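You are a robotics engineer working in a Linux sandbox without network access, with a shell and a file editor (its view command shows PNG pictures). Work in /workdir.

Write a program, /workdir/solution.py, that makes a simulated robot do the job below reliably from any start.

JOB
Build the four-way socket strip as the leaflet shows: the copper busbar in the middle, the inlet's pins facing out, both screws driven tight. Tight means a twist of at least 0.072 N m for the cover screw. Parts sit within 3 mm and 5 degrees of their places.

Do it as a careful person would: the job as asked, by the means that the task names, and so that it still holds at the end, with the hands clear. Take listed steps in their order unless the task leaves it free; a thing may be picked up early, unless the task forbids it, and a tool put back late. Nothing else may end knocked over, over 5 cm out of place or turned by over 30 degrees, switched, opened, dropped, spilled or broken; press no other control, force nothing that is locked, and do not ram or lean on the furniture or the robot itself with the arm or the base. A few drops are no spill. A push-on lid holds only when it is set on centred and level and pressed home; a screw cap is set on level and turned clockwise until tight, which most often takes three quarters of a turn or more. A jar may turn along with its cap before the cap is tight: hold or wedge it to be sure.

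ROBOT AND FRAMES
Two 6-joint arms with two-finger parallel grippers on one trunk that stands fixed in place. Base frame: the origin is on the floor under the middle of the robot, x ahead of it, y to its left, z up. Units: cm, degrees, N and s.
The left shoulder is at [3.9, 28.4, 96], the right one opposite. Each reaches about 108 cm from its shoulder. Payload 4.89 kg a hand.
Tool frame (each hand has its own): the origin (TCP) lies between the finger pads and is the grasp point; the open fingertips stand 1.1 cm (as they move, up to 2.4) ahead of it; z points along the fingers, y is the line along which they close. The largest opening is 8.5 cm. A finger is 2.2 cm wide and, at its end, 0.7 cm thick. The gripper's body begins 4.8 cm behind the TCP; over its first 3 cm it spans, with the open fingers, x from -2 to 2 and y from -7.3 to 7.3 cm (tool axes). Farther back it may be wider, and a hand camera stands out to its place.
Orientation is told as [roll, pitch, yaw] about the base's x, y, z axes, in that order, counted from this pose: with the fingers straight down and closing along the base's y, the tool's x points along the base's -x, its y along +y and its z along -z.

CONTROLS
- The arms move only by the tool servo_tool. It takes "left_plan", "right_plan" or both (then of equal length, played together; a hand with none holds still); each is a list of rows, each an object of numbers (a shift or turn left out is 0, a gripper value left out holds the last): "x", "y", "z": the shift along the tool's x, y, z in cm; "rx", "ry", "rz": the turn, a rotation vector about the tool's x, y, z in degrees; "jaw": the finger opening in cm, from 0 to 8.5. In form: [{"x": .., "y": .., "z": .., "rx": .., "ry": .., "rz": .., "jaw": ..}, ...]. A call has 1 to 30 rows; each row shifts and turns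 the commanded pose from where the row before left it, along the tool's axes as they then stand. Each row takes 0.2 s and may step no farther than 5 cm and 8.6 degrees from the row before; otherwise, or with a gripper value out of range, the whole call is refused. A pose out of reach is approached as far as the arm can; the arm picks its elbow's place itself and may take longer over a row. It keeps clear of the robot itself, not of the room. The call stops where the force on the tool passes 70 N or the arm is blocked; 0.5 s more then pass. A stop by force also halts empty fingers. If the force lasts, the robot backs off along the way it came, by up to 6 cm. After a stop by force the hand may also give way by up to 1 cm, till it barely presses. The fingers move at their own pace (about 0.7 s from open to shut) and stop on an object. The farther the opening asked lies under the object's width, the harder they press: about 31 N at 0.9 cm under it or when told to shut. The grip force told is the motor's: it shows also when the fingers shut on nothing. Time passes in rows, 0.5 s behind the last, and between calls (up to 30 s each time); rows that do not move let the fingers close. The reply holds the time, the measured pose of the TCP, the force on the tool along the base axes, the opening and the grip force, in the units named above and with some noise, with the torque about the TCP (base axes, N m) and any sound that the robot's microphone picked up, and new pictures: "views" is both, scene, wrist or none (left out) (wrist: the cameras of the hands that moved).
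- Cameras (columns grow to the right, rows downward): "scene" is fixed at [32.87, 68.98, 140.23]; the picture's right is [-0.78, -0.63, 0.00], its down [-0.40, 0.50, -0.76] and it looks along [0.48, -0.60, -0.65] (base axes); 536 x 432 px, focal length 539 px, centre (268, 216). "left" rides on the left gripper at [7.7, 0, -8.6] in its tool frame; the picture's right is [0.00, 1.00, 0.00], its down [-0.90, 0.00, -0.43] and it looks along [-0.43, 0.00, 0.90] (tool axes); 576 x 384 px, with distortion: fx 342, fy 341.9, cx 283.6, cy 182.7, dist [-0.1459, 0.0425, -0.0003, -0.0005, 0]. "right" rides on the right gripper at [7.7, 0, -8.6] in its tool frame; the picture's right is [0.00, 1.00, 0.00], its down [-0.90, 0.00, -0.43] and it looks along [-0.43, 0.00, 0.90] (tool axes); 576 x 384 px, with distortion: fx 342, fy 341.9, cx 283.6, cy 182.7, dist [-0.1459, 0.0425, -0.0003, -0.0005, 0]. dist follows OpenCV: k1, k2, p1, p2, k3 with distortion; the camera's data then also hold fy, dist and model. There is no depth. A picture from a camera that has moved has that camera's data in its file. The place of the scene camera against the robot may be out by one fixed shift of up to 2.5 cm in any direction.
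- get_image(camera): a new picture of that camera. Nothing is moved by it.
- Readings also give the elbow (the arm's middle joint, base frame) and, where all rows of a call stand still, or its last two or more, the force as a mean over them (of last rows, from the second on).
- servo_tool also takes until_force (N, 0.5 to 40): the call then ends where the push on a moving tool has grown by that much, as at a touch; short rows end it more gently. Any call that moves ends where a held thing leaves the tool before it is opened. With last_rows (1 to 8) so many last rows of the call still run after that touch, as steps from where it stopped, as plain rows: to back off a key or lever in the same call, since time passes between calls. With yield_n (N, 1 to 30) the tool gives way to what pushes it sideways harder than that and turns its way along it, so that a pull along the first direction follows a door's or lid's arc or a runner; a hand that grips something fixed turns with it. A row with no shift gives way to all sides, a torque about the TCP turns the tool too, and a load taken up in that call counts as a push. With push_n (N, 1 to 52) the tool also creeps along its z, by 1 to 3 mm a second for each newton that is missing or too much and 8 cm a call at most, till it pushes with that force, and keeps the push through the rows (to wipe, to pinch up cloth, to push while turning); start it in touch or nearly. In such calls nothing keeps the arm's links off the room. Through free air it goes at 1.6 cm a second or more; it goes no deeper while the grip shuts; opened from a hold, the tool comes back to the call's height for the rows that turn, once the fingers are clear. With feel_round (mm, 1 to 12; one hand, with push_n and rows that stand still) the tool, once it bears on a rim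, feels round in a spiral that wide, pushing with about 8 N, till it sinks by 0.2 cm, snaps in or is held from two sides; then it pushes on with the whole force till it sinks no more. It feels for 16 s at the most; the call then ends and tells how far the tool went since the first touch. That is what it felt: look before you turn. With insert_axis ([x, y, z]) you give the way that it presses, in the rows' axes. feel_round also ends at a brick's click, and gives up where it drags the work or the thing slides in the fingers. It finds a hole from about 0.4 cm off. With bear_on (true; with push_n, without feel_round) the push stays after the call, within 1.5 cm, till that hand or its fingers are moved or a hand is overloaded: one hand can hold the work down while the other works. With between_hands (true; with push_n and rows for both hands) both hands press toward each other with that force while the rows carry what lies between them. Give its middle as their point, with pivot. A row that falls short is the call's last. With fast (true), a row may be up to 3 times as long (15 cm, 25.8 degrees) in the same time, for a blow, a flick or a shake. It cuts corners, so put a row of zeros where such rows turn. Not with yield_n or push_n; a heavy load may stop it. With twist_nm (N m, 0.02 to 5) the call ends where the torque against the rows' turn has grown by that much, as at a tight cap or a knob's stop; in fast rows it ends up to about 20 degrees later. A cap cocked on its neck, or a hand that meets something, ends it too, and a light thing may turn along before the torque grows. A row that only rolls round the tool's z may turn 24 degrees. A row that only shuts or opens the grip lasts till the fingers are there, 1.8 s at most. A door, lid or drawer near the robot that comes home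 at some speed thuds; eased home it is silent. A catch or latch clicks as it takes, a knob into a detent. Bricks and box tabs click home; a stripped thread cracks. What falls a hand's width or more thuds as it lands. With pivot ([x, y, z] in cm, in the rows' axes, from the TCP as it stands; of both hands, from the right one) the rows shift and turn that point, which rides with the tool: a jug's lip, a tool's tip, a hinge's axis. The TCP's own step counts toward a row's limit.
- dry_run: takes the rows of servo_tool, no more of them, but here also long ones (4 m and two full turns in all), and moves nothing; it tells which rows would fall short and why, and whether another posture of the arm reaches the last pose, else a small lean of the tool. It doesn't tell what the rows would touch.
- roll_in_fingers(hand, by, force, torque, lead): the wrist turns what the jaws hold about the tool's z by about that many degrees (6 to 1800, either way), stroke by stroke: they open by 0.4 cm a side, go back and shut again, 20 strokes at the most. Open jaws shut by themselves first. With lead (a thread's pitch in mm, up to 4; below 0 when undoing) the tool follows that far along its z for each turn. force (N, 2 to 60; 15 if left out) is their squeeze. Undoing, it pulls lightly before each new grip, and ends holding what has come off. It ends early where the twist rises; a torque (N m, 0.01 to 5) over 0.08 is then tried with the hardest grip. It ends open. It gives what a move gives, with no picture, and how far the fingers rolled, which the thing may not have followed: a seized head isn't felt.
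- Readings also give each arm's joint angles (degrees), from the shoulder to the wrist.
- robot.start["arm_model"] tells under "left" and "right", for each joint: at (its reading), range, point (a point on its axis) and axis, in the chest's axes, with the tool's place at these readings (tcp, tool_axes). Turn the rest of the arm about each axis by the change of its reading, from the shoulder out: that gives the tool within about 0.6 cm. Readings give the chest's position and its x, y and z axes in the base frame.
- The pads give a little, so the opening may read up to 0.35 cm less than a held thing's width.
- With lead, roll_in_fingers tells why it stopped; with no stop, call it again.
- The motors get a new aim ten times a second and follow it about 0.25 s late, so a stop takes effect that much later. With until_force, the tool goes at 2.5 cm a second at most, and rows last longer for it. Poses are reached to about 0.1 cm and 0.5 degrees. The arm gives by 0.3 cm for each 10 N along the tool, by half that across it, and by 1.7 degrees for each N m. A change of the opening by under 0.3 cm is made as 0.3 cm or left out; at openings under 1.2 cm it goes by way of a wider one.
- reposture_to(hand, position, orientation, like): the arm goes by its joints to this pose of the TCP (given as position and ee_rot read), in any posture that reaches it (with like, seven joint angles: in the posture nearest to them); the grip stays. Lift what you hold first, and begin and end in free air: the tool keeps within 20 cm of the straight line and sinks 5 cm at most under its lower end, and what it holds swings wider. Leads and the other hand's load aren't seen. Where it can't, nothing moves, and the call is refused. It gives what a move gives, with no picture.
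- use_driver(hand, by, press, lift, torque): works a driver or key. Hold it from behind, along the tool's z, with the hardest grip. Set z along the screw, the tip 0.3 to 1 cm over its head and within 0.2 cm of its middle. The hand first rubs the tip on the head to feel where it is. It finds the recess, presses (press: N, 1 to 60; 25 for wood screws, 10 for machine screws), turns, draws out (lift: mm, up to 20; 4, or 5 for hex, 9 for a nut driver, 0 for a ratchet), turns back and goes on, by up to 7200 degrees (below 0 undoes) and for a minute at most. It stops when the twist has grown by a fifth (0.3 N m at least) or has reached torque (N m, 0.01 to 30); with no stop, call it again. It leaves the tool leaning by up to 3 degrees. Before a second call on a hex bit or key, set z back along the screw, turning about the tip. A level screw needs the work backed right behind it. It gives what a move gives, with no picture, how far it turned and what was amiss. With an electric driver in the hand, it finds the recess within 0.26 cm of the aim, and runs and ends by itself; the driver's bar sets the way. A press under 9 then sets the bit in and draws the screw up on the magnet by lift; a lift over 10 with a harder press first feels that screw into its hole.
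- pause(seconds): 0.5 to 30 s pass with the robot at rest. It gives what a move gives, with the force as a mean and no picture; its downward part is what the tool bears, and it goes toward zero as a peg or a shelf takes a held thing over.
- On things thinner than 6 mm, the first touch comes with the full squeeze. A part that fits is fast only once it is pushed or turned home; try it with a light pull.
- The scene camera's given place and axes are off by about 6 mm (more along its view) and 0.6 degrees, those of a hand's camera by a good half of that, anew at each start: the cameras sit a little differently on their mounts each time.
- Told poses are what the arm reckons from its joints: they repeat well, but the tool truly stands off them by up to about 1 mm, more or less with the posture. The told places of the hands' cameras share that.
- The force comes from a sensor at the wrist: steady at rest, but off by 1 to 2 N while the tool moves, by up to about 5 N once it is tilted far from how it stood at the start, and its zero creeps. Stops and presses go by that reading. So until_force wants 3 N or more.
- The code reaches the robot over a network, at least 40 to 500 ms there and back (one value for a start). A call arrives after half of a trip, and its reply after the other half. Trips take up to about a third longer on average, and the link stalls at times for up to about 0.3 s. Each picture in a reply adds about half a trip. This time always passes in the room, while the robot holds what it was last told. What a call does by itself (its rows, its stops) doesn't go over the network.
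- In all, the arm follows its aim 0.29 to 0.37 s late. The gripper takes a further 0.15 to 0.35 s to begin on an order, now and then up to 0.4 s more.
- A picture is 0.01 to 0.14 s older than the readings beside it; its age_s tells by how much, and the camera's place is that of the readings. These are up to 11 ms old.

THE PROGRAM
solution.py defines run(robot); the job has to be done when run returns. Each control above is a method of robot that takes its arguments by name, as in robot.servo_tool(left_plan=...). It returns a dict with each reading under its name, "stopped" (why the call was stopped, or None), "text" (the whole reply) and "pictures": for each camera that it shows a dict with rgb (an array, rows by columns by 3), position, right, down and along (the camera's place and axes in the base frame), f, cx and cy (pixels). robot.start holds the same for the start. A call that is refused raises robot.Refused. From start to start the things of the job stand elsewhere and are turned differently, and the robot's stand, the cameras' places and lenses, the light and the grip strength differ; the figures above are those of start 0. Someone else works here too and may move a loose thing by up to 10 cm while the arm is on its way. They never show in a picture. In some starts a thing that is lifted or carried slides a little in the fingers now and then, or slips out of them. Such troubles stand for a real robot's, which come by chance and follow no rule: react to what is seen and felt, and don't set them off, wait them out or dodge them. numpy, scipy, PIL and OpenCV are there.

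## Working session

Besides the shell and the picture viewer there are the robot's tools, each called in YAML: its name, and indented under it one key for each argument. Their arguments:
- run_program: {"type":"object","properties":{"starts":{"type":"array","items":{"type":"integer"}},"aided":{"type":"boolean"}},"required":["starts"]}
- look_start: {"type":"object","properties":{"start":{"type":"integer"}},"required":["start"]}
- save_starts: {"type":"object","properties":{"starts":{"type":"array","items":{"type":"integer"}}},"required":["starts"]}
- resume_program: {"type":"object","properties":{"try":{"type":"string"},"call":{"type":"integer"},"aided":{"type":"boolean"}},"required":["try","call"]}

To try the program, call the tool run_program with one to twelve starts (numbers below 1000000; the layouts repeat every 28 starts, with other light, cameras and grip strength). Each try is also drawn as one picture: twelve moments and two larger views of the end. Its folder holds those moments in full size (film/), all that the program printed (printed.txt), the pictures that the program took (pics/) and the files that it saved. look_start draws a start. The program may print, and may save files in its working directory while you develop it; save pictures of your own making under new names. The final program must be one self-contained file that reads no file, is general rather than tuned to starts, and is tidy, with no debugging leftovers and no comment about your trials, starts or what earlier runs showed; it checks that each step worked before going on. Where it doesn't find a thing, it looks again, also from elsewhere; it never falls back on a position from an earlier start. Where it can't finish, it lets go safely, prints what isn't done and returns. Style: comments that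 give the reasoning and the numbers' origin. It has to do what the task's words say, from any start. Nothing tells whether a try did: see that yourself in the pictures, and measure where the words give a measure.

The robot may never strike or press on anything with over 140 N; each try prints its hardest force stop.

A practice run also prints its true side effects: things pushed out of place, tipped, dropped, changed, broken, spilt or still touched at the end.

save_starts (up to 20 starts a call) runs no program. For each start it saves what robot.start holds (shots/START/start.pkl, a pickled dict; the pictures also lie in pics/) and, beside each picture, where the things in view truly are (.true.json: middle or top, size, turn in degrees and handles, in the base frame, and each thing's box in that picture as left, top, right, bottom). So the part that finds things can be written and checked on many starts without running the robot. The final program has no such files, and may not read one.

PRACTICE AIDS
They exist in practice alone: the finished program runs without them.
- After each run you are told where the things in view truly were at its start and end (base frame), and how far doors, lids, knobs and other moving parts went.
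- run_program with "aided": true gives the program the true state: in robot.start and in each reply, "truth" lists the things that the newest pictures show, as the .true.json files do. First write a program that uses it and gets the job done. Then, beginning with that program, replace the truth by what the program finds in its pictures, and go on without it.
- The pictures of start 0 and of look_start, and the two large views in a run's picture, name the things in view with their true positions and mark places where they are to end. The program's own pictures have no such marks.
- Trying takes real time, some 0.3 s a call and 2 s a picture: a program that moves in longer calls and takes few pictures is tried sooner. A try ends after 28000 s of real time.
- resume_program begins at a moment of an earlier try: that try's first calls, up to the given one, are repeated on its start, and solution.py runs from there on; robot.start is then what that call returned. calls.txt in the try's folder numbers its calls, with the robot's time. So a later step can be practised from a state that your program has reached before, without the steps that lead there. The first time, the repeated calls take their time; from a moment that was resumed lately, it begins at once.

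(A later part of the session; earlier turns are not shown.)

```bash
cd /workdir && ls && ls src dev && wc -l src/*.py && cat src/10_geometry.py src/20_shapes.py
```

```text
dev
pics
runs
shots
solution.py
src
start0
survey
tmp
tools_montage.py
dev:
build.sh
cal0.py
cal1.py
col1.py
col2.py
col3.py
col4.py
crop.py
devtail.py
e1.py
e2.py
e3.py
handrect.py
lib0.py
meas1.py
meas2.py
meas3.py
mosaic.py
off.py
plan1.py
rect.py
shapes0.py
t1.py
t2.py
t3.py
t4.py
t5.py
vis0.py
x1.py
x2.py
x3.py
x4.py
x_common.py

src:
10_geometry.py
20_shapes.py
30_kinds.py
40_views.py
50_hands.py
60_bench.py
70_grasps.py
80_worker.py
90_job.py
   93 src/10_geometry.py
  143 src/20_shapes.py
   94 src/30_kinds.py
  270 src/40_views.py
  139 src/50_hands.py
  190 src/60_bench.py
   98 src/70_grasps.py
  199 src/80_worker.py
  165 src/90_job.py
 1391 total
import functools
import itertools
import math
from typing import NamedTuple

import cv2
import numpy as np
from scipy import ndimage
from scipy.spatial import ConvexHull
from scipy.spatial.transform import Rotation

# ---------------------------------------------------------------------------------------------
# Poses: 4 x 4 matrices, lengths in cm, angles in degrees
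# ---------------------------------------------------------------------------------------------

AXES = X, Y, UP = np.eye(3)
FINGERS_DOWN = np.diag([-1.0, 1.0, -1.0, 1.0])  # the tool's axes at roll = pitch = yaw = 0


def pose(shift=(0, 0, 0), turn=(0, 0, 0)):
    """The pose with this origin and this rotation vector."""
    T = np.eye(4)
    T[:3, :3] = cv2.Rodrigues(np.radians(np.array(turn, float)))[0]
    T[:3, 3] = shift
    return T


def flat(x, y, z, yaw=0.0):
    return pose((x, y, z), (0, 0, yaw))


def framed(x, y, z, origin):
    """The pose with these axes, made exactly square."""
    T = pose(origin)
    left, _, right = np.linalg.svd(np.c_[x, y, z])
    T[:3, :3] = left @ right
    return T


def inverse(T):
    undone = np.eye(4)
    undone[:3, :3] = T[:3, :3].T
    undone[:3, 3] = -T[:3, :3].T @ T[:3, 3]
    return undone


def apply(T, points):
    return np.asarray(points, float) @ T[:3, :3].T + T[:3, 3]


def shifted(T, by):
    """T moved along the axes of the frame that it is given in."""
    return pose(by) @ T


def raised(T, by):
    return shifted(T, by * UP)


def turned(T, turn, about):
    """T turned by a rotation vector about a point, both in the frame that it is given in."""
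    return pose(about, turn) @ pose(-np.asarray(about)) @ T


def rotvec(T):
    return Rotation.from_matrix(T[:3, :3]).as_rotvec(degrees=True)


def yaw_of(T):
    return math.degrees(math.atan2(T[1, 0], T[0, 0]))


def wrap(angle, period=360.0):
    return (angle + period / 2) % period - period / 2


def length(v):
    return np.linalg.norm(v, axis=-1)


def unit(v):
    v = np.asarray(v, float)
    return v / np.maximum(length(v), 1e-9)[..., None]


def angle_between(a, b):
    return math.degrees(math.acos(np.clip(unit(a) @ unit(b), -1, 1)))


def turn_between(a, b):
    """The shortest rotation vector that takes direction a to direction b."""
    axis = np.cross(a, b)
    return angle_between(a, b) * (unit(axis) if length(axis) > 1e-6 else X)


# ---------------------------------------------------------------------------------------------
# Colours
# ---------------------------------------------------------------------------------------------

# A colour is told relative to the bench's green mat around it, which cancels the light and the
# camera's cast: (log red/green, log blue/green, log brightness). Each paint is a line through
# this space, measured from faces in shadow to faces in glare, and a tolerance of its hue.
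PAINTS = {
    "mat": (0.07, [(0, 0, -0.7), (0, 0, 0.1), (0.04, 0.02, 0.3)]),
    "black": (0.09, [(0, 0, -1.0), (-0.05, -0.02, -1.5), (0.07, 0.05, -1.9), (0.1, 0.05, -1.1), (0.35, 0.16, -0.9),
                     (0.35, 0.16, -0.1)]),
    "grey": (0.06, [(0.25, 0.15, -0.7), (0.31, 0.2, -0.2), (0.32, 0.18, 0.6)]),
    "white": (0.07, [(0.22, 0.12, -0.1), (0.33, 0.16, 0.6), (0.33, 0.14, 1.2)]),
    "steel": (0.07, [(0.2, 0.09, -0.5), (0.25, 0.12, 0.2), (0.33, 0.15, 0.8)]),
    "cream": (0.06, [(0.3, -0.05, -0.3), (0.35, -0.03, 0.2), (0.44, 0.01, 0.65), (0.41, 0.03, 1.0)]),
    "brass": (0.11, [(0.85, -1.15, -1.1), (0.75, -0.75, -0.7), (0.35, -0.65, -0.6), (0.55, -0.45, 0.2),
                     (0.4, -0.27, 0.8)]),
    "copper": (0.10, [(1.2, -0.6, -1.1), (0.68, -0.43, -0.9), (0.95, -0.3, -0.1), (0.72, -0.15, 0.3),
                      (0.6, -0.12, 0.7)]),
    "wood": (0.10, [(0.6, -0.5, -1.5), (0.95, -0.3, -0.7), (0.75, -0.14, -0.2), (0.62, -0.04, 0.05),
                    (0.6, -0.12, -0.5), (0.65, -0.2, -1.0)]),
    "red": (0.15, [(1.9, 0, -1.4), (1.4, -0.04, -0.8), (1.8, 0.05, -0.2), (1.3, 0.11, 0.25), (1.0, 0.1, 0.45)]),
    "orange": (0.12, [(1.0, -1.4, -0.6), (0.91, -1.15, 0.15), (0.85, -0.7, 0.45), (0.75, -0.42, 0.65)]),
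    "yellow": (0.15, [(0.62, -2.0, -0.9), (0.62, -1.7, -0.1), (0.55, -0.7, 0.55)]),
    "blue": (0.14, [(-0.45, 0.62, -1.1), (-0.45, 0.65, -0.5), (-0.2, 0.62, 0.15), (0, 0.52, 0.5)]),
    "green": (0.12, [(-0.95, -0.53, -1.1), (-0.85, -0.52, -0.55), (-0.5, -0.38, -0.05), (-0.3, -0.25, 0.2)]),
}
PAINT_NUMBER = {name: number for number, name in enumerate(PAINTS)}
COLOUR_LOW, COLOUR_STEP, COLOUR_CELLS = np.array([-1.3, -2.2, -2.0]), np.array([0.04, 0.04, 0.1]), (88, 80, 34)


def paint_table():
    """How well each cell of the colour space goes with each paint, from 0 to 1."""
    cells = COLOUR_LOW + COLOUR_STEP * np.indices(COLOUR_CELLS).reshape(3, -1).T
    table = []
    for hue_tolerance, line in PAINTS.values():
        scale = 1 / np.array([hue_tolerance, hue_tolerance, 0.15])
        nearest = np.inf
        for a, b in zip(line * scale, line[1:] * scale):
            along = np.clip((cells * scale - a) @ (b - a) / length(b - a) ** 2, 0, 1)
            nearest = np.minimum(nearest, length(cells * scale - a - along[:, None] * (b - a)))
        table.append(1 / (1 + (nearest / 1.6) ** 4))
    return np.array(table, np.float32)


PAINT_TABLE = paint_table()


# ---------------------------------------------------------------------------------------------
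# Shapes, built of upright prisms
# ---------------------------------------------------------------------------------------------


def oblong(sx, sy, x=0.0, y=0.0):
    return np.array([[-sx, -sy], [sx, -sy], [sx, sy], [-sx, sy]]) / 2 + (x, y)


def disc(diameter, x=0.0, y=0.0, corners=20):
    angle = np.arange(corners) * 2 * np.pi / corners
    return diameter / 2 * np.c_[np.cos(angle), np.sin(angle)] + (x, y)


def sides(outline):
    """Start, end and outward normal of each side of an anticlockwise outline."""
    ends = np.roll(outline, -1, axis=0)
    along = unit(ends - outline)
    return list(zip(outline, ends, np.c_[along[:, 1], -along[:, 0], np.zeros(len(along))]))


class Solid:
    """A body of prisms, each (outline, height of foot, height of top, ...)."""

    def __init__(self, prisms):
        self.planes, self.corners = [], []
        for outline, foot, top, *_ in prisms:
            normals = np.array([normal for _, _, normal in sides(outline)])
            self.planes.append((np.vstack([normals, UP, -UP]),
                                np.r_[(normals[:, :2] * outline).sum(1), top, -foot]))
            self.corners.append(np.array([[*corner, z] for z in (foot, top) for corner in outline]))
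        self.hull = np.vstack(self.corners)
        self.middle = (self.hull.min(0) + self.hull.max(0)) / 2
        self.radius = length(self.hull - self.middle).max()

    def contains(self, points):
        return np.any([(points @ normals.T < offsets).all(1) for normals, offsets in self.planes], axis=0)

    def hides(self, points, eye):
        """Which lines of sight from `points` to `eye` pass through the body."""
        hidden = np.zeros(len(points), bool)
        sight = unit(eye - points)
        near = np.flatnonzero(length(np.cross(self.middle - points, sight)) < self.radius)
        for normals, offsets in self.planes if len(near) else ():
            gap = offsets - 0.02 - points[near] @ normals.T
            rate = (eye - points[near]) @ normals.T + 1e-12
            enter = np.where(rate < 0, gap / rate, 0).max(1)
            leave = np.where(rate > 0, gap / rate, 1).min(1)
            hidden[near] |= np.maximum(enter, 0) < np.minimum(leave, 1)
        return hidden


class Shape(Solid):
    """A painted body with points along its edges. A hole is (outline, height of its rim)."""

    SPACING = 0.1
    ROUNDING = 0.07  # radius of the moulded edges

    def __init__(self, prisms, holes=()):
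        super().__init__(prisms)
        edges = []
        for outline, foot, top, paint in prisms:
            walls = sides(outline)
            for k, (a, b, out) in enumerate(walls):
                edges += self._edge([*a, top], [*b, top], out, UP, paint)
                edges += self._edge([*a, foot], [*b, foot], out, -UP, paint)
                edges += self._edge([*a, foot], [*a, top], out, walls[k - 1][2], paint, smooth=len(walls) > 8)
        for outline, rim in holes:
            for a, b, out in sides(outline):
                edges += self._edge([*a, rim], [*b, rim], UP, UP, prisms[0][3], brighter=out)
        edges = np.array(edges)
        points, _, face1, face2 = np.split(edges[:, :12], 4, axis=1)
        # Where two prisms join, an edge of one is no edge of the whole.
        edges = edges[~self.contains(points + 0.02 * face1 - 0.01 * face2)
                      & ~self.contains(points + 0.02 * face2 - 0.01 * face1)]
        self.points, self.tangents, self.face1, self.face2, self.brighter = np.split(edges[:, :15], 5, axis=1)
        self.smooth, self.paint = edges[:, 15] > 0, edges[:, 16].astype(int)
        self.rank = np.arange(len(edges)) * 0.618034 % 1  # thins the points out evenly from afar

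    def _edge(self, a, b, face1, face2, paint, smooth=False, brighter=(0, 0, 0)):
        a, b = np.array(a, float), np.array(b, float)
        count = max(1, round(length(b - a) / self.SPACING))
        rest = np.r_[unit(b - a), face1, face2, brighter, smooth, PAINT_NUMBER[paint]]
        return [np.r_[a + (k + 0.5) / count * (b - a), rest] for k in range(count)]

    def facing(self, eye, share):
        """That share of the edge points which face `eye`, and which of them lie on an outline."""
        sight = eye - self.points
        front1, front2 = (sight * self.face1).sum(1) > 0, (sight * self.face2).sum(1) > 0
        outline = front1 != front2
        index = np.flatnonzero(np.where(self.smooth, outline, front1 | front2) & (self.rank < share))
        index = index[~self.hides(self.points[index], eye)]
        return index, outline[index]
```

```bash
cd /workdir && cat src/30_kinds.py
```

```text
# ---------------------------------------------------------------------------------------------
# The things of the job. Sizes were measured in close-up pictures; the origin is the middle of
# the foot, and x runs along the strip, away from the inlet.
# ---------------------------------------------------------------------------------------------


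def handle(size, x, z, yaw=0):
    """A box by which a thing may be gripped: its pose, in which y is the closing line, and size."""
    return flat(x, 0, z, yaw), np.array(size, float)


class Kind(Shape):
    """A sort of thing.

    period:  the turn about its z after which it is the same again
    tipped:  the sides on which it may come to lie besides its foot
    handles: where it may be gripped, best first; by default its first prism, either way
    """

    def __init__(self, name, prisms, holes=(), period=180, tipped=(), handles=None):
        super().__init__(prisms, holes)
        self.name, self.period = name, period
        self.paints = sorted({PAINT_NUMBER[paint] for _, _, top, paint in prisms if top >= prisms[0][2]})
        sx, sy, sz = np.ptp(self.corners[0], axis=0)
        self.handles = handles or [handle((sx, sy, sz), 0, sz / 2), handle((sy, sx, sz), 0, sz / 2, 90)]
        self.rests = [np.eye(4)] + [self._resting_on(side) for side in tipped]

    def alike(self, T):
        """All poses in which it looks as it does at T."""
        return [T @ flat(0, 0, 0, yaw) for yaw in range(0, 360, self.period)]

    def _resting_on(self, side):
        """Its pose over the origin when it lies on the stable face nearest to that side."""
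        faces = ConvexHull(self.hull).equations
        depth = faces[:, :3] @ self.middle + faces[:, 3]
        under = self.middle - depth[:, None] * faces[:, :3]
        stable = faces[(under @ faces[:, :3].T + faces[:, 3] < 0.02).all(1), :3]
        T = pose(turn=turn_between(stable[np.argmax(stable @ side)], -UP))
        return shifted(T, -np.r_[apply(T, self.middle)[:2], apply(T, self.hull)[:, 2].min()])


SOCKETS = (-1.8, 2.6, 7.0, 11.4)
SCREW_HOLES = (-6.2, 14.8)
RACK_GROOVES = (-3.6, 0, 3.6)
PLATE_TOP, POCKET_FLOOR, RECESS_FLOOR, BLOCK_TOP, BLOCK_FLOOR = 1.0, 0.4, 2.0, 5.2, 0.8
ANY_SIDE = (X, Y, UP)

BASE = Kind(
    "base", [(oblong(32, 5.4), 0, PLATE_TOP, "grey")] + [(disc(1.2, x), PLATE_TOP, 3.4, "grey") for x in SCREW_HOLES],
    [(outline, PLATE_TOP) for outline in
     [oblong(1.66, 2.86, -15), oblong(1.46, 1.26, -12.2, 1.3), oblong(1.46, 1.66, -12.2, -1.3),
      oblong(2.26, 3.06, -9.2), disc(1.26, -6.2, -1.7)]
     + [oblong(14.26, 0.66, 4.8, y) for y in (-1.4, 0, 1.4)]
     + [oblong(3.06, 0.36, x, y) for x in SOCKETS for y in (-2.2, 2.2)]]
    + [(disc(0.44, x), 3.4) for x in SCREW_HOLES],
    period=360, handles=[handle((3, 5.4, 1), x, 0.5) for x in (0, -3, 3, -6, 6)])
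COPPER, BRASS = [Kind(
    f"{metal} busbar",
    [(oblong(14.2, 0.22), 0, 1.6, metal)] + [(oblong(1, 0.6, x), 0, 1.6, metal) for x in (-6.6, -2.2, 2.2, 6.6)],
    tipped=(Y,), handles=[handle((2.4, 0.22, 1.6), x, 0.8) for x in (0, -4.4, 4.4)])
    for metal in ("copper", "brass")]
INSERT = Kind(
    "insert", [(oblong(4, 4.7), 1.8, 2.3, "black")] + [(oblong(3, 0.3, 0, y), 0, 1.8, "black") for y in (-2.2, 2.2)],
    [(oblong(2.66, 3.06), 2.3)] + [(oblong(0.7, 0.22, 0, y), RECESS_FLOOR) for y in (-1.1, 0, 1.1)],
    tipped=ANY_SIDE, handles=[handle((3, 4.7, 2.3), 0, 1.15), handle((4.7, 4, 0.5), 0, 2.05, 90)])
SHUTTER = Kind("shutter", [(oblong(2.6, 3), 0, 0.9, "red")], tipped=(X, Y))
SURGE_BLOCK = Kind("surge block", [(oblong(1.4, 1.2), 0, 2.2, "blue")], tipped=(X, Y))
CUTOUT = Kind("cutout", [(oblong(1.4, 1.6), 0, 2.6, "cream"), (disc(0.7), 2.6, 3.7, "red")], tipped=(X, Y))
LENS = Kind("pilot lens", [(disc(1.2), 0, 2.3, "green"), (disc(0.76), 2.3, 3.5, "green")], period=30, tipped=(X,),
            handles=[handle((1.2, 1.2, 2.3), 0, 1.15, yaw) for yaw in range(0, 180, 30)])
ROCKER = Kind("rocker", [(oblong(2.2, 3), 0, 3.1, "black"), (oblong(1.7, 2.5), 3.1, 3.8, "orange")], tipped=ANY_SIDE)
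INLET = Kind(  # its pins are on the -x face, and its three brass tabs on top lie toward +x
    "inlet", [(oblong(1.6, 2.8), 0, 2.4, "black")] + [(oblong(0.5, 0.2, 0.35, y), 2.4, 2.45, "brass")
                                                     for y in (-0.75, 0, 0.75)],
    period=360, tipped=(X, -X, Y, -Y, UP))
COVER = Kind(
    "cover", [(oblong(32.4, 5.8), 0, 2.95, "white")],
    [(outline, 2.95) for outline in
     [oblong(2.3, 3.08, -9.2), disc(0.86, -12.2, -1.3), disc(0.92, -6.2, -1.7)] + [disc(0.5, x) for x in SCREW_HOLES]
     + [oblong(0.75, 0.26, x, y) for x in SOCKETS for y in (-1.1, 0, 1.1)]],
    period=360, tipped=(Y, -Y, UP), handles=[handle((3, 5.8, 2.9), x, 1.5) for x in (0, -4, 4, -8, 8)])
SCREW = Kind(  # the origin is its tip
    "screw", [(disc(0.68), 1.9, 2.27, "steel"), (disc(0.35), 0, 1.9, "steel")], period=30, tipped=(X,),
    handles=[handle((0.68, 0.68, 0.37), 0, 2.08, yaw) for yaw in range(0, 180, 30)])
DRIVER = Kind(  # the origin is its tip
    "screwdriver", [(disc(2.56, corners=6), 8.7, 14.1, "yellow"), (disc(1.9), 6.9, 8.1, "black"),
                    (disc(0.5), 0.3, 6.9, "steel")],
    period=60, tipped=(Y,), handles=[handle((1.3, 2.22, 5.4), 0, 11.4, yaw) for yaw in (0, 60, 120)])
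DRIVER_BLOCK = Kind("screwdriver's block", [(oblong(6.8, 6.8), 0, BLOCK_TOP, "wood")], [(disc(0.56), BLOCK_TOP)],
                    period=90)
SCREW_BLOCK = Kind("screw block", [(oblong(9, 5), 0, 1.2, "wood")], [(disc(0.45, x), 1.2) for x in (-2.25, 2.25)])
RACK = Kind("busbar rack", [(oblong(16.5, 10), 0, 1.0, "wood")], [(oblong(14.3, 0.66, 0, y), 1.0) for y in RACK_GROOVES])
```

```bash
cd /workdir && cat src/40_views.py
```

```text
# ---------------------------------------------------------------------------------------------
# Seeing: models are laid over the hand cameras' pictures and pulled onto the edges there
# ---------------------------------------------------------------------------------------------

# Spreads (shifts, then turns) by which a fit may move a thing.
ON_BENCH = (1, 1, 0.005, 0.01, 0.01, 20)
ANY_HEIGHT = (1, 1, 0.5, 0.01, 0.01, 20)
ANY_POSE = (1, 1, 1, 15, 15, 20)


def tip_reach(opening):
    """How far the fingertips stand ahead of the TCP; they swing on links 5.7 cm long."""
    return 2.4 - 5.7 + math.sqrt(5.7 ** 2 - ((opening - 1.3) / 2) ** 2)


def finger_boxes(opening, margin=0.0):
    """Pads, their backings, knuckles and links in the tool frame, as the other hand sees them."""
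    tip = tip_reach(opening)
    boxes = [(2.2, 0, 0.7, 3.75, 0), (1.6, 0.7, 1.35, 3.75, 0.55), (3, 0, 3.3, 6, 3.7), (4, 1, 3.9, 11, 5.6)]
    return [(oblong(width + 2 * margin, outer - inner + 2 * margin, 0, side * (opening + inner + outer) / 2),
             tip - back - margin, tip - front + margin)
            for width, inner, outer, back, front in boxes for side in (-1, 1)]


def told_camera(picture):
    return framed(picture["right"], picture["down"], picture["along"], picture["position"])


class View:
    """A picture of a hand's camera."""

    def __init__(self, picture, hand):
        self.picture, self.hand = picture, hand
        self.told = told_camera(picture)
        self.tool = self.told @ inverse(hand.told_mount)
        self.fingers = Solid(finger_boxes(hand.opening + 0.3, 0.15) + [(oblong(4.4, 9), -9, -4.4)])
        self.image = cv2.GaussianBlur(picture["rgb"].astype(np.float32), (0, 0), 0.7)
        self.height, self.width = self.image.shape[:2]
        self.colours = self._colour_cells()

    def _colour_cells(self):
        red, green, blue = np.moveaxis(np.log(self.image + 8), 2, 0)
        colour = np.dstack([red - green, blue - green, (red + green + blue) / 3])
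        mat = (colour[..., 0] < -0.2) & (colour[..., 1] < 0.1) & (green > 3.6)
        usual = np.median(colour[mat], axis=0) if mat.sum() > 500 else np.array([-0.35, -0.14, 4.5])
        mat &= (np.abs(colour - usual) < (0.15, 0.1, 0.8)).all(2)
        # Shadows and glare change slowly over the bench, so the mat's brightness is taken locally.
        sums = cv2.blur(np.dstack([mat * (colour[..., 2] - usual[2]), mat]), (121, 121))
        colour -= usual
        colour[..., 2] -= sums[..., 0] / (sums[..., 1] + 0.02)
        cell = np.round((colour - COLOUR_LOW) / COLOUR_STEP).astype(int)
        return np.ravel_multi_index(np.moveaxis(cell, 2, 0), COLOUR_CELLS, mode="clip").astype(np.int32)

    @property
    def camera(self):
        return self.told @ self.hand.mount_error

    def pixels(self, points):
        seen = apply(inverse(self.camera), points)
        x, y = np.moveaxis(seen[..., :2] / np.maximum(seen[..., 2:], 0.1), -1, 0)
        k1, k2, p1, p2, k3 = self.picture["dist"]
        r = np.minimum(x * x + y * y, 2.0)  # the lens model only holds as far as the corners
        radial = 1 + r * (k1 + r * (k2 + r * k3))
        u = x * radial + 2 * p1 * x * y + p2 * (r + 2 * x * x)
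        v = y * radial + 2 * p2 * x * y + p1 * (r + 2 * y * y)
        return np.stack([self.picture["f"] * u + self.picture["cx"], self.picture["fy"] * v + self.picture["cy"]], -1)

    def shows(self, points, others=()):
        """Which points lie in the picture with neither the fingers nor `others` in front."""
        pixels = self.pixels(points)
        shown = ((pixels > 4) & (pixels < (self.width - 5, self.height - 5))).all(1)
        for solid, T in [(self.fingers, self.tool), *others]:
            back = inverse(T)
            shown[shown] = ~solid.hides(apply(back, points[shown]), apply(back, self.camera[:3, 3]))
        return shown

    def covered_by(self, others):
        """Mask of the pixels that belong to these things, with a seam of 2 pixels."""
        mask = np.zeros((self.height, self.width), np.uint8)
        for solid, T in others:
            for corners in solid.corners:
                a, b = np.split(apply(T, corners), 2)
                for part in np.linspace(0, 0.75, 4):  # in pieces, since the lens bends long edges
                    ring = np.vstack([c + share * (np.roll(c, 1, 0) - c) for c in (a, b) for share in (part, part + 0.25)])
                    cv2.fillConvexPoly(mask, cv2.convexHull(np.round(self.pixels(ring)).astype(np.int32)), 1)
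        return cv2.dilate(mask, np.ones((5, 5), np.uint8)) > 0

    def paint_at(self, pixels, paint):
        u, v = np.moveaxis(np.round(pixels).astype(int), -1, 0)
        return PAINT_TABLE[paint, self.colours[np.clip(v, 0, self.height - 1), np.clip(u, 0, self.width - 1)]]


class Edges:
    """The edge points of a shape that one view shows, about three pixels apart."""

    def __init__(self, view, shape, T, others=()):
        self.view, self.shape = view, shape
        eye = apply(inverse(T), view.camera[:3, 3])
        self.pixels_per_cm = view.picture["f"] / length(eye - shape.middle)
        index, outline = shape.facing(eye, self.pixels_per_cm * shape.SPACING / 2.5)
        shown = view.shows(apply(T, shape.points[index]), others)
        self.index, self.outline = index[shown], outline[shown]

    def match(self, T, reach, by_paint=False):
        """Seeks each point's edge up to `reach` pixels across it.

        By paint, only the outline is sought, as the place where the thing's colour ends: that is
        coarse, but is not led astray by other edges. Returns the points, the pixels that each moves
        across its edge per cm of shift, the pixels that it has to move, and how sure that is.
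        """
        view, shape, index = self.view, self.shape, self.index
        points = apply(T, shape.points[index])
        at = view.pixels(points)
        rates = np.stack([view.pixels(points + 0.01 * axis) - at for axis in AXES], -1) / 0.01 @ T[:3, :3]
        along = unit(np.einsum("npk,nk->np", rates, shape.tangents[index]))
        across = np.c_[-along[:, 1], along[:, 0]]
        rate = np.einsum("npk,np->nk", rates, across)
        outward = np.where(self.outline[:, None], (shape.face1 + shape.face2)[index], shape.brighter[index])
        side = np.sign((rate * outward).sum(1))[:, None]
        # A rounded edge's outline lies inside that of a sharp one.
        inset = sum(np.abs((rate * face[index]).sum(1)) for face in (shape.face1, shape.face2)) - length(rate)
        at = at - (shape.ROUNDING * inset * (self.outline & ~shape.smooth[index]))[:, None] * side * across
        steps = np.arange(-reach - 1, reach + 1.1, 0.5)
        lines = at[:, None] + steps[:, None] * across[:, None]
        lines = np.stack([lines + k * along[:, None] for k in (-1, 0, 1)]).astype(np.float32)
        paint = shape.paint[index, None]
        self.painted = view.paint_at(at[:, None] - side[..., None] * across[:, None] * [[0.8], [1.6], [2.6]], paint).max(1)
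        if by_paint:
            profile = ndimage.gaussian_filter1d(view.paint_at(lines, paint).mean(0), 1.5, axis=1)
            slope = np.maximum(-side * (profile[:, 2:] - profile[:, :-2]), 0) * self.outline[:, None] * 50
        else:
            profile = sum(cv2.remap(view.image, line, None, cv2.INTER_CUBIC) for line in lines) / 3
            change = profile[:, 2:] - profile[:, :-2]
            hole = (side != 0) & ~self.outline[:, None]  # a hole is darker than its rim
            slope = np.where(hole, np.maximum(side * change.sum(2) / math.sqrt(3), 0), length(change))
        before, slope, after, steps = slope[:, :-2], slope[:, 1:-1], slope[:, 2:], steps[2:-2]
        peak = (slope >= before) & (slope > after)
        best = np.arange(len(index)), np.argmax(peak * np.sqrt(slope) * np.exp(-0.5 * (steps / reach) ** 2), axis=1)
        between = 0.5 * (before - after)[best] / np.minimum((before - 2 * slope + after)[best], -1e-6)
        sure = peak[best] * np.clip((slope[best] - 2) / 8, 0, 1)  # the grain makes slopes of about 2
        return points, rate @ T[:3, :3].T, steps[best[1]] + 0.5 * np.clip(between, -1, 1), sure


def pose_rates(points, rate, frame):
    """Pixels per cm and per degree when the points shift and turn in the given frame."""
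    turn = np.radians(np.cross(points - frame[:3, 3], rate))
    return np.hstack([rate @ frame[:3, :3], turn @ frame[:3, :3]])


def robust_step(rates, misses, sure, reach, spread, so_far):
    """Least squares that discounts stray edges and holds the sum of the steps to `spread`."""
    stiffness = 1 / np.square(spread)
    sure = sure * min(1, 150 / len(sure))  # neighbouring points err alike, so more tell no more
    step = np.zeros(len(spread))
    for _ in range(5):
        weight = sure / (1 + ((misses - rates @ step) / (0.25 * reach)) ** 2)
        step = np.linalg.solve(rates.T @ (rates * weight[:, None]) + np.diag(stiffness),
                               rates.T @ (weight * misses) - stiffness * so_far)
    return step


def fit(shape, T, views, spread=ON_BENCH, others=(), doubt=0.0, axes=np.eye(4)):
    """The pose near T in which the shape lies on the pictures' edges, and how well, from 0 to 1.

    `doubt` is how many cm T may be off; `spread` is told along `axes`.
    """
    rounds = [(doubt * share, True) for share in (1, 1, 0.6, 0.4) if doubt]
    rounds += [(0.15, False), (0.1, False), (0, False), (0, False)]
    so_far, edges = np.zeros(6), []
    for number, (slack, by_paint) in enumerate(rounds):
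        if number % 2 == 0:
            edges = [e for e in (Edges(view, shape, T, others) for view in views) if len(e.index) > 8]
        if not edges:
            return T, 0.0
        reach = max(2, min(25, round(slack * max(e.pixels_per_cm for e in edges))))
        points, rate, misses, sure = map(np.concatenate, zip(*[e.match(T, reach, by_paint) for e in edges]))
        frame = shifted(axes, apply(T, shape.middle) - axes[:3, 3])
        step = robust_step(pose_rates(points, rate, frame), misses, sure, reach, spread, so_far)
        T = frame @ pose(step[:3], step[3:]) @ inverse(frame) @ T
        so_far += step
    outline = np.concatenate([e.outline for e in edges])
    found = sure / (1 + (misses / np.maximum(0.9, 0.045 * length(rate))) ** 4)
    painted = np.concatenate([e.painted for e in edges])
    return T, float(np.average(np.where(outline, found * painted, found), weights=np.where(outline, 1, 0.5)))


def calibrate(hand, shape, T, views):
    """Sets the error of the camera's mount so that all views put the shape in one place.

    Returns that place and the share of edges that agree to within a pixel.
    """
    spread = (1, 1, 0.001, 0.01, 0.01, 5) + (0.5, 0.5, 0.8, 0.6, 0.6, 0.6)
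    so_far = np.zeros(12)
    for reach, by_paint in [(25, True), (20, True), (12, True), (8, True), (5, False), (3, False)] + 3 * [(2, False)]:
        matches = []
        for edges in (Edges(view, shape, T) for view in views):
            if len(edges.index) > 8:
                points, rate, misses, sure = edges.match(T, reach, by_paint)
                rates = np.hstack([pose_rates(points, rate, T), -pose_rates(points, rate, edges.view.camera)])
                matches.append((rates, misses, sure))
        rates, misses, sure = map(np.concatenate, zip(*matches))
        step = robust_step(rates, misses, sure, reach, spread, so_far)
        T = T @ pose(step[:3], step[3:6])
        hand.mount_error = hand.mount_error @ pose(step[6:9], step[9:])
        so_far += step
    return T, float(np.mean(sure * (np.abs(misses) < 1)))


def grid_over(area, cell):
    return np.stack(np.meshgrid(np.arange(*area[0], cell), np.arange(*area[1], cell), indexing="ij"), -1)


def paint_signs(views, points, paints, others):
    """Each view's sign of these paints at a grid of points; NaN where it shows `others` or nothing."""
    flat_points = points.reshape(-1, 3)
    signs = np.full((len(views), len(flat_points)), np.nan, np.float32)
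    for sign, view in zip(signs, views):
        shown = view.shows(flat_points)
        pixels = view.pixels(flat_points[shown])
        covered = view.covered_by(others)[tuple(np.round(pixels[:, ::-1].T).astype(int))]
        sign[shown] = np.where(covered, np.nan, np.max([view.paint_at(pixels, paint) for paint in paints], axis=0))
    return signs.reshape(-1, *points.shape[:-1])


def likely_places(kind, rest, views, area, floor, others, count):
    """Poses at which the bench, seen from above, shows a patch of that kind's size and colour.

    `floor` gives the height under points, and NaN where nothing can lie.
    """
    size = np.ptp(apply(rest, kind.hull), axis=0)[:2]
    cell = 0.2 if size.min() < 1.5 else 0.3 if size.min() < 5 else 0.5
    grid = grid_over(area, cell)
    level = apply(rest, kind.corners[0])[:, 2].max()
    signs = paint_signs(views, np.dstack([grid, np.nan_to_num(floor(grid)) + level - 0.1]), kind.paints, others)
    # What lies at another height shows at other places from view to view, hence the least sign.
    mean = np.nansum(signs, 0) / np.maximum(np.isfinite(signs).sum(0), 1)
    patch = (mean + np.nan_to_num(np.fmin.reduce(signs))).astype(np.float32) / 2
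    half = int(length(size) / 2 / cell) + 4
    offsets = cell * np.stack(np.mgrid[-half:half + 1, -half:half + 1], -1)
    yaws = np.linspace(0, 180, max(6, int(3 * size.max())), endpoint=False)
    answers = []
    for yaw in yaws:
        outside = (np.abs(offsets @ flat(0, 0, 0, yaw)[:2, :2]) - size / 2).max(2) / cell
        inner, rim = np.clip(0.5 - outside, 0, 1), (outside > 1) & (outside < 3.5)
        answers.append(cv2.filter2D(patch, -1, inner / inner.sum() - 0.7 * rim / rim.sum()))
    answer = np.max(answers, 0) * np.isfinite(floor(grid))
    places = []
    while len(places) < count and answer.max() > 0.08:
        peak = np.unravel_index(np.argmax(answer), answer.shape)
        places.append(flat(*grid[peak], floor(grid[peak]), yaws[np.argmax([a[peak] for a in answers])]))
        answer[(np.abs((grid - grid[peak]) @ places[-1][:2, :2]) < 0.6 * size + 0.6).all(2)] = 0
    return places


def search(kind, rests, views, area, floor, others, count, spread=ON_BENCH):
    """Fits of that kind at its `count` likeliest places, as (quality, kind, pose)."""
    fits = []
    for rest in rests:
        size = np.ptp(apply(rest, kind.hull), axis=0)[:2]
        period = kind.period if rest[2, 2] > 0.9 else 360
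        step = 180 if size.max() > 1.7 * size.min() else 45
        for place in likely_places(kind, rest, views, area, floor, others, count):
            near = sorted((view for view in views if view.shows(apply(place, [0.5 * UP]), others)[0]),
                          key=lambda view: length(view.camera[:3, 3] - place[:3, 3]))[:3]
            for yaw in range(0, period, step):
                T, quality = fit(kind, place @ flat(0, 0, 0, yaw) @ rest, near, spread, others, doubt=0.8)
                fits.append((quality, kind, T))
    return fits
```

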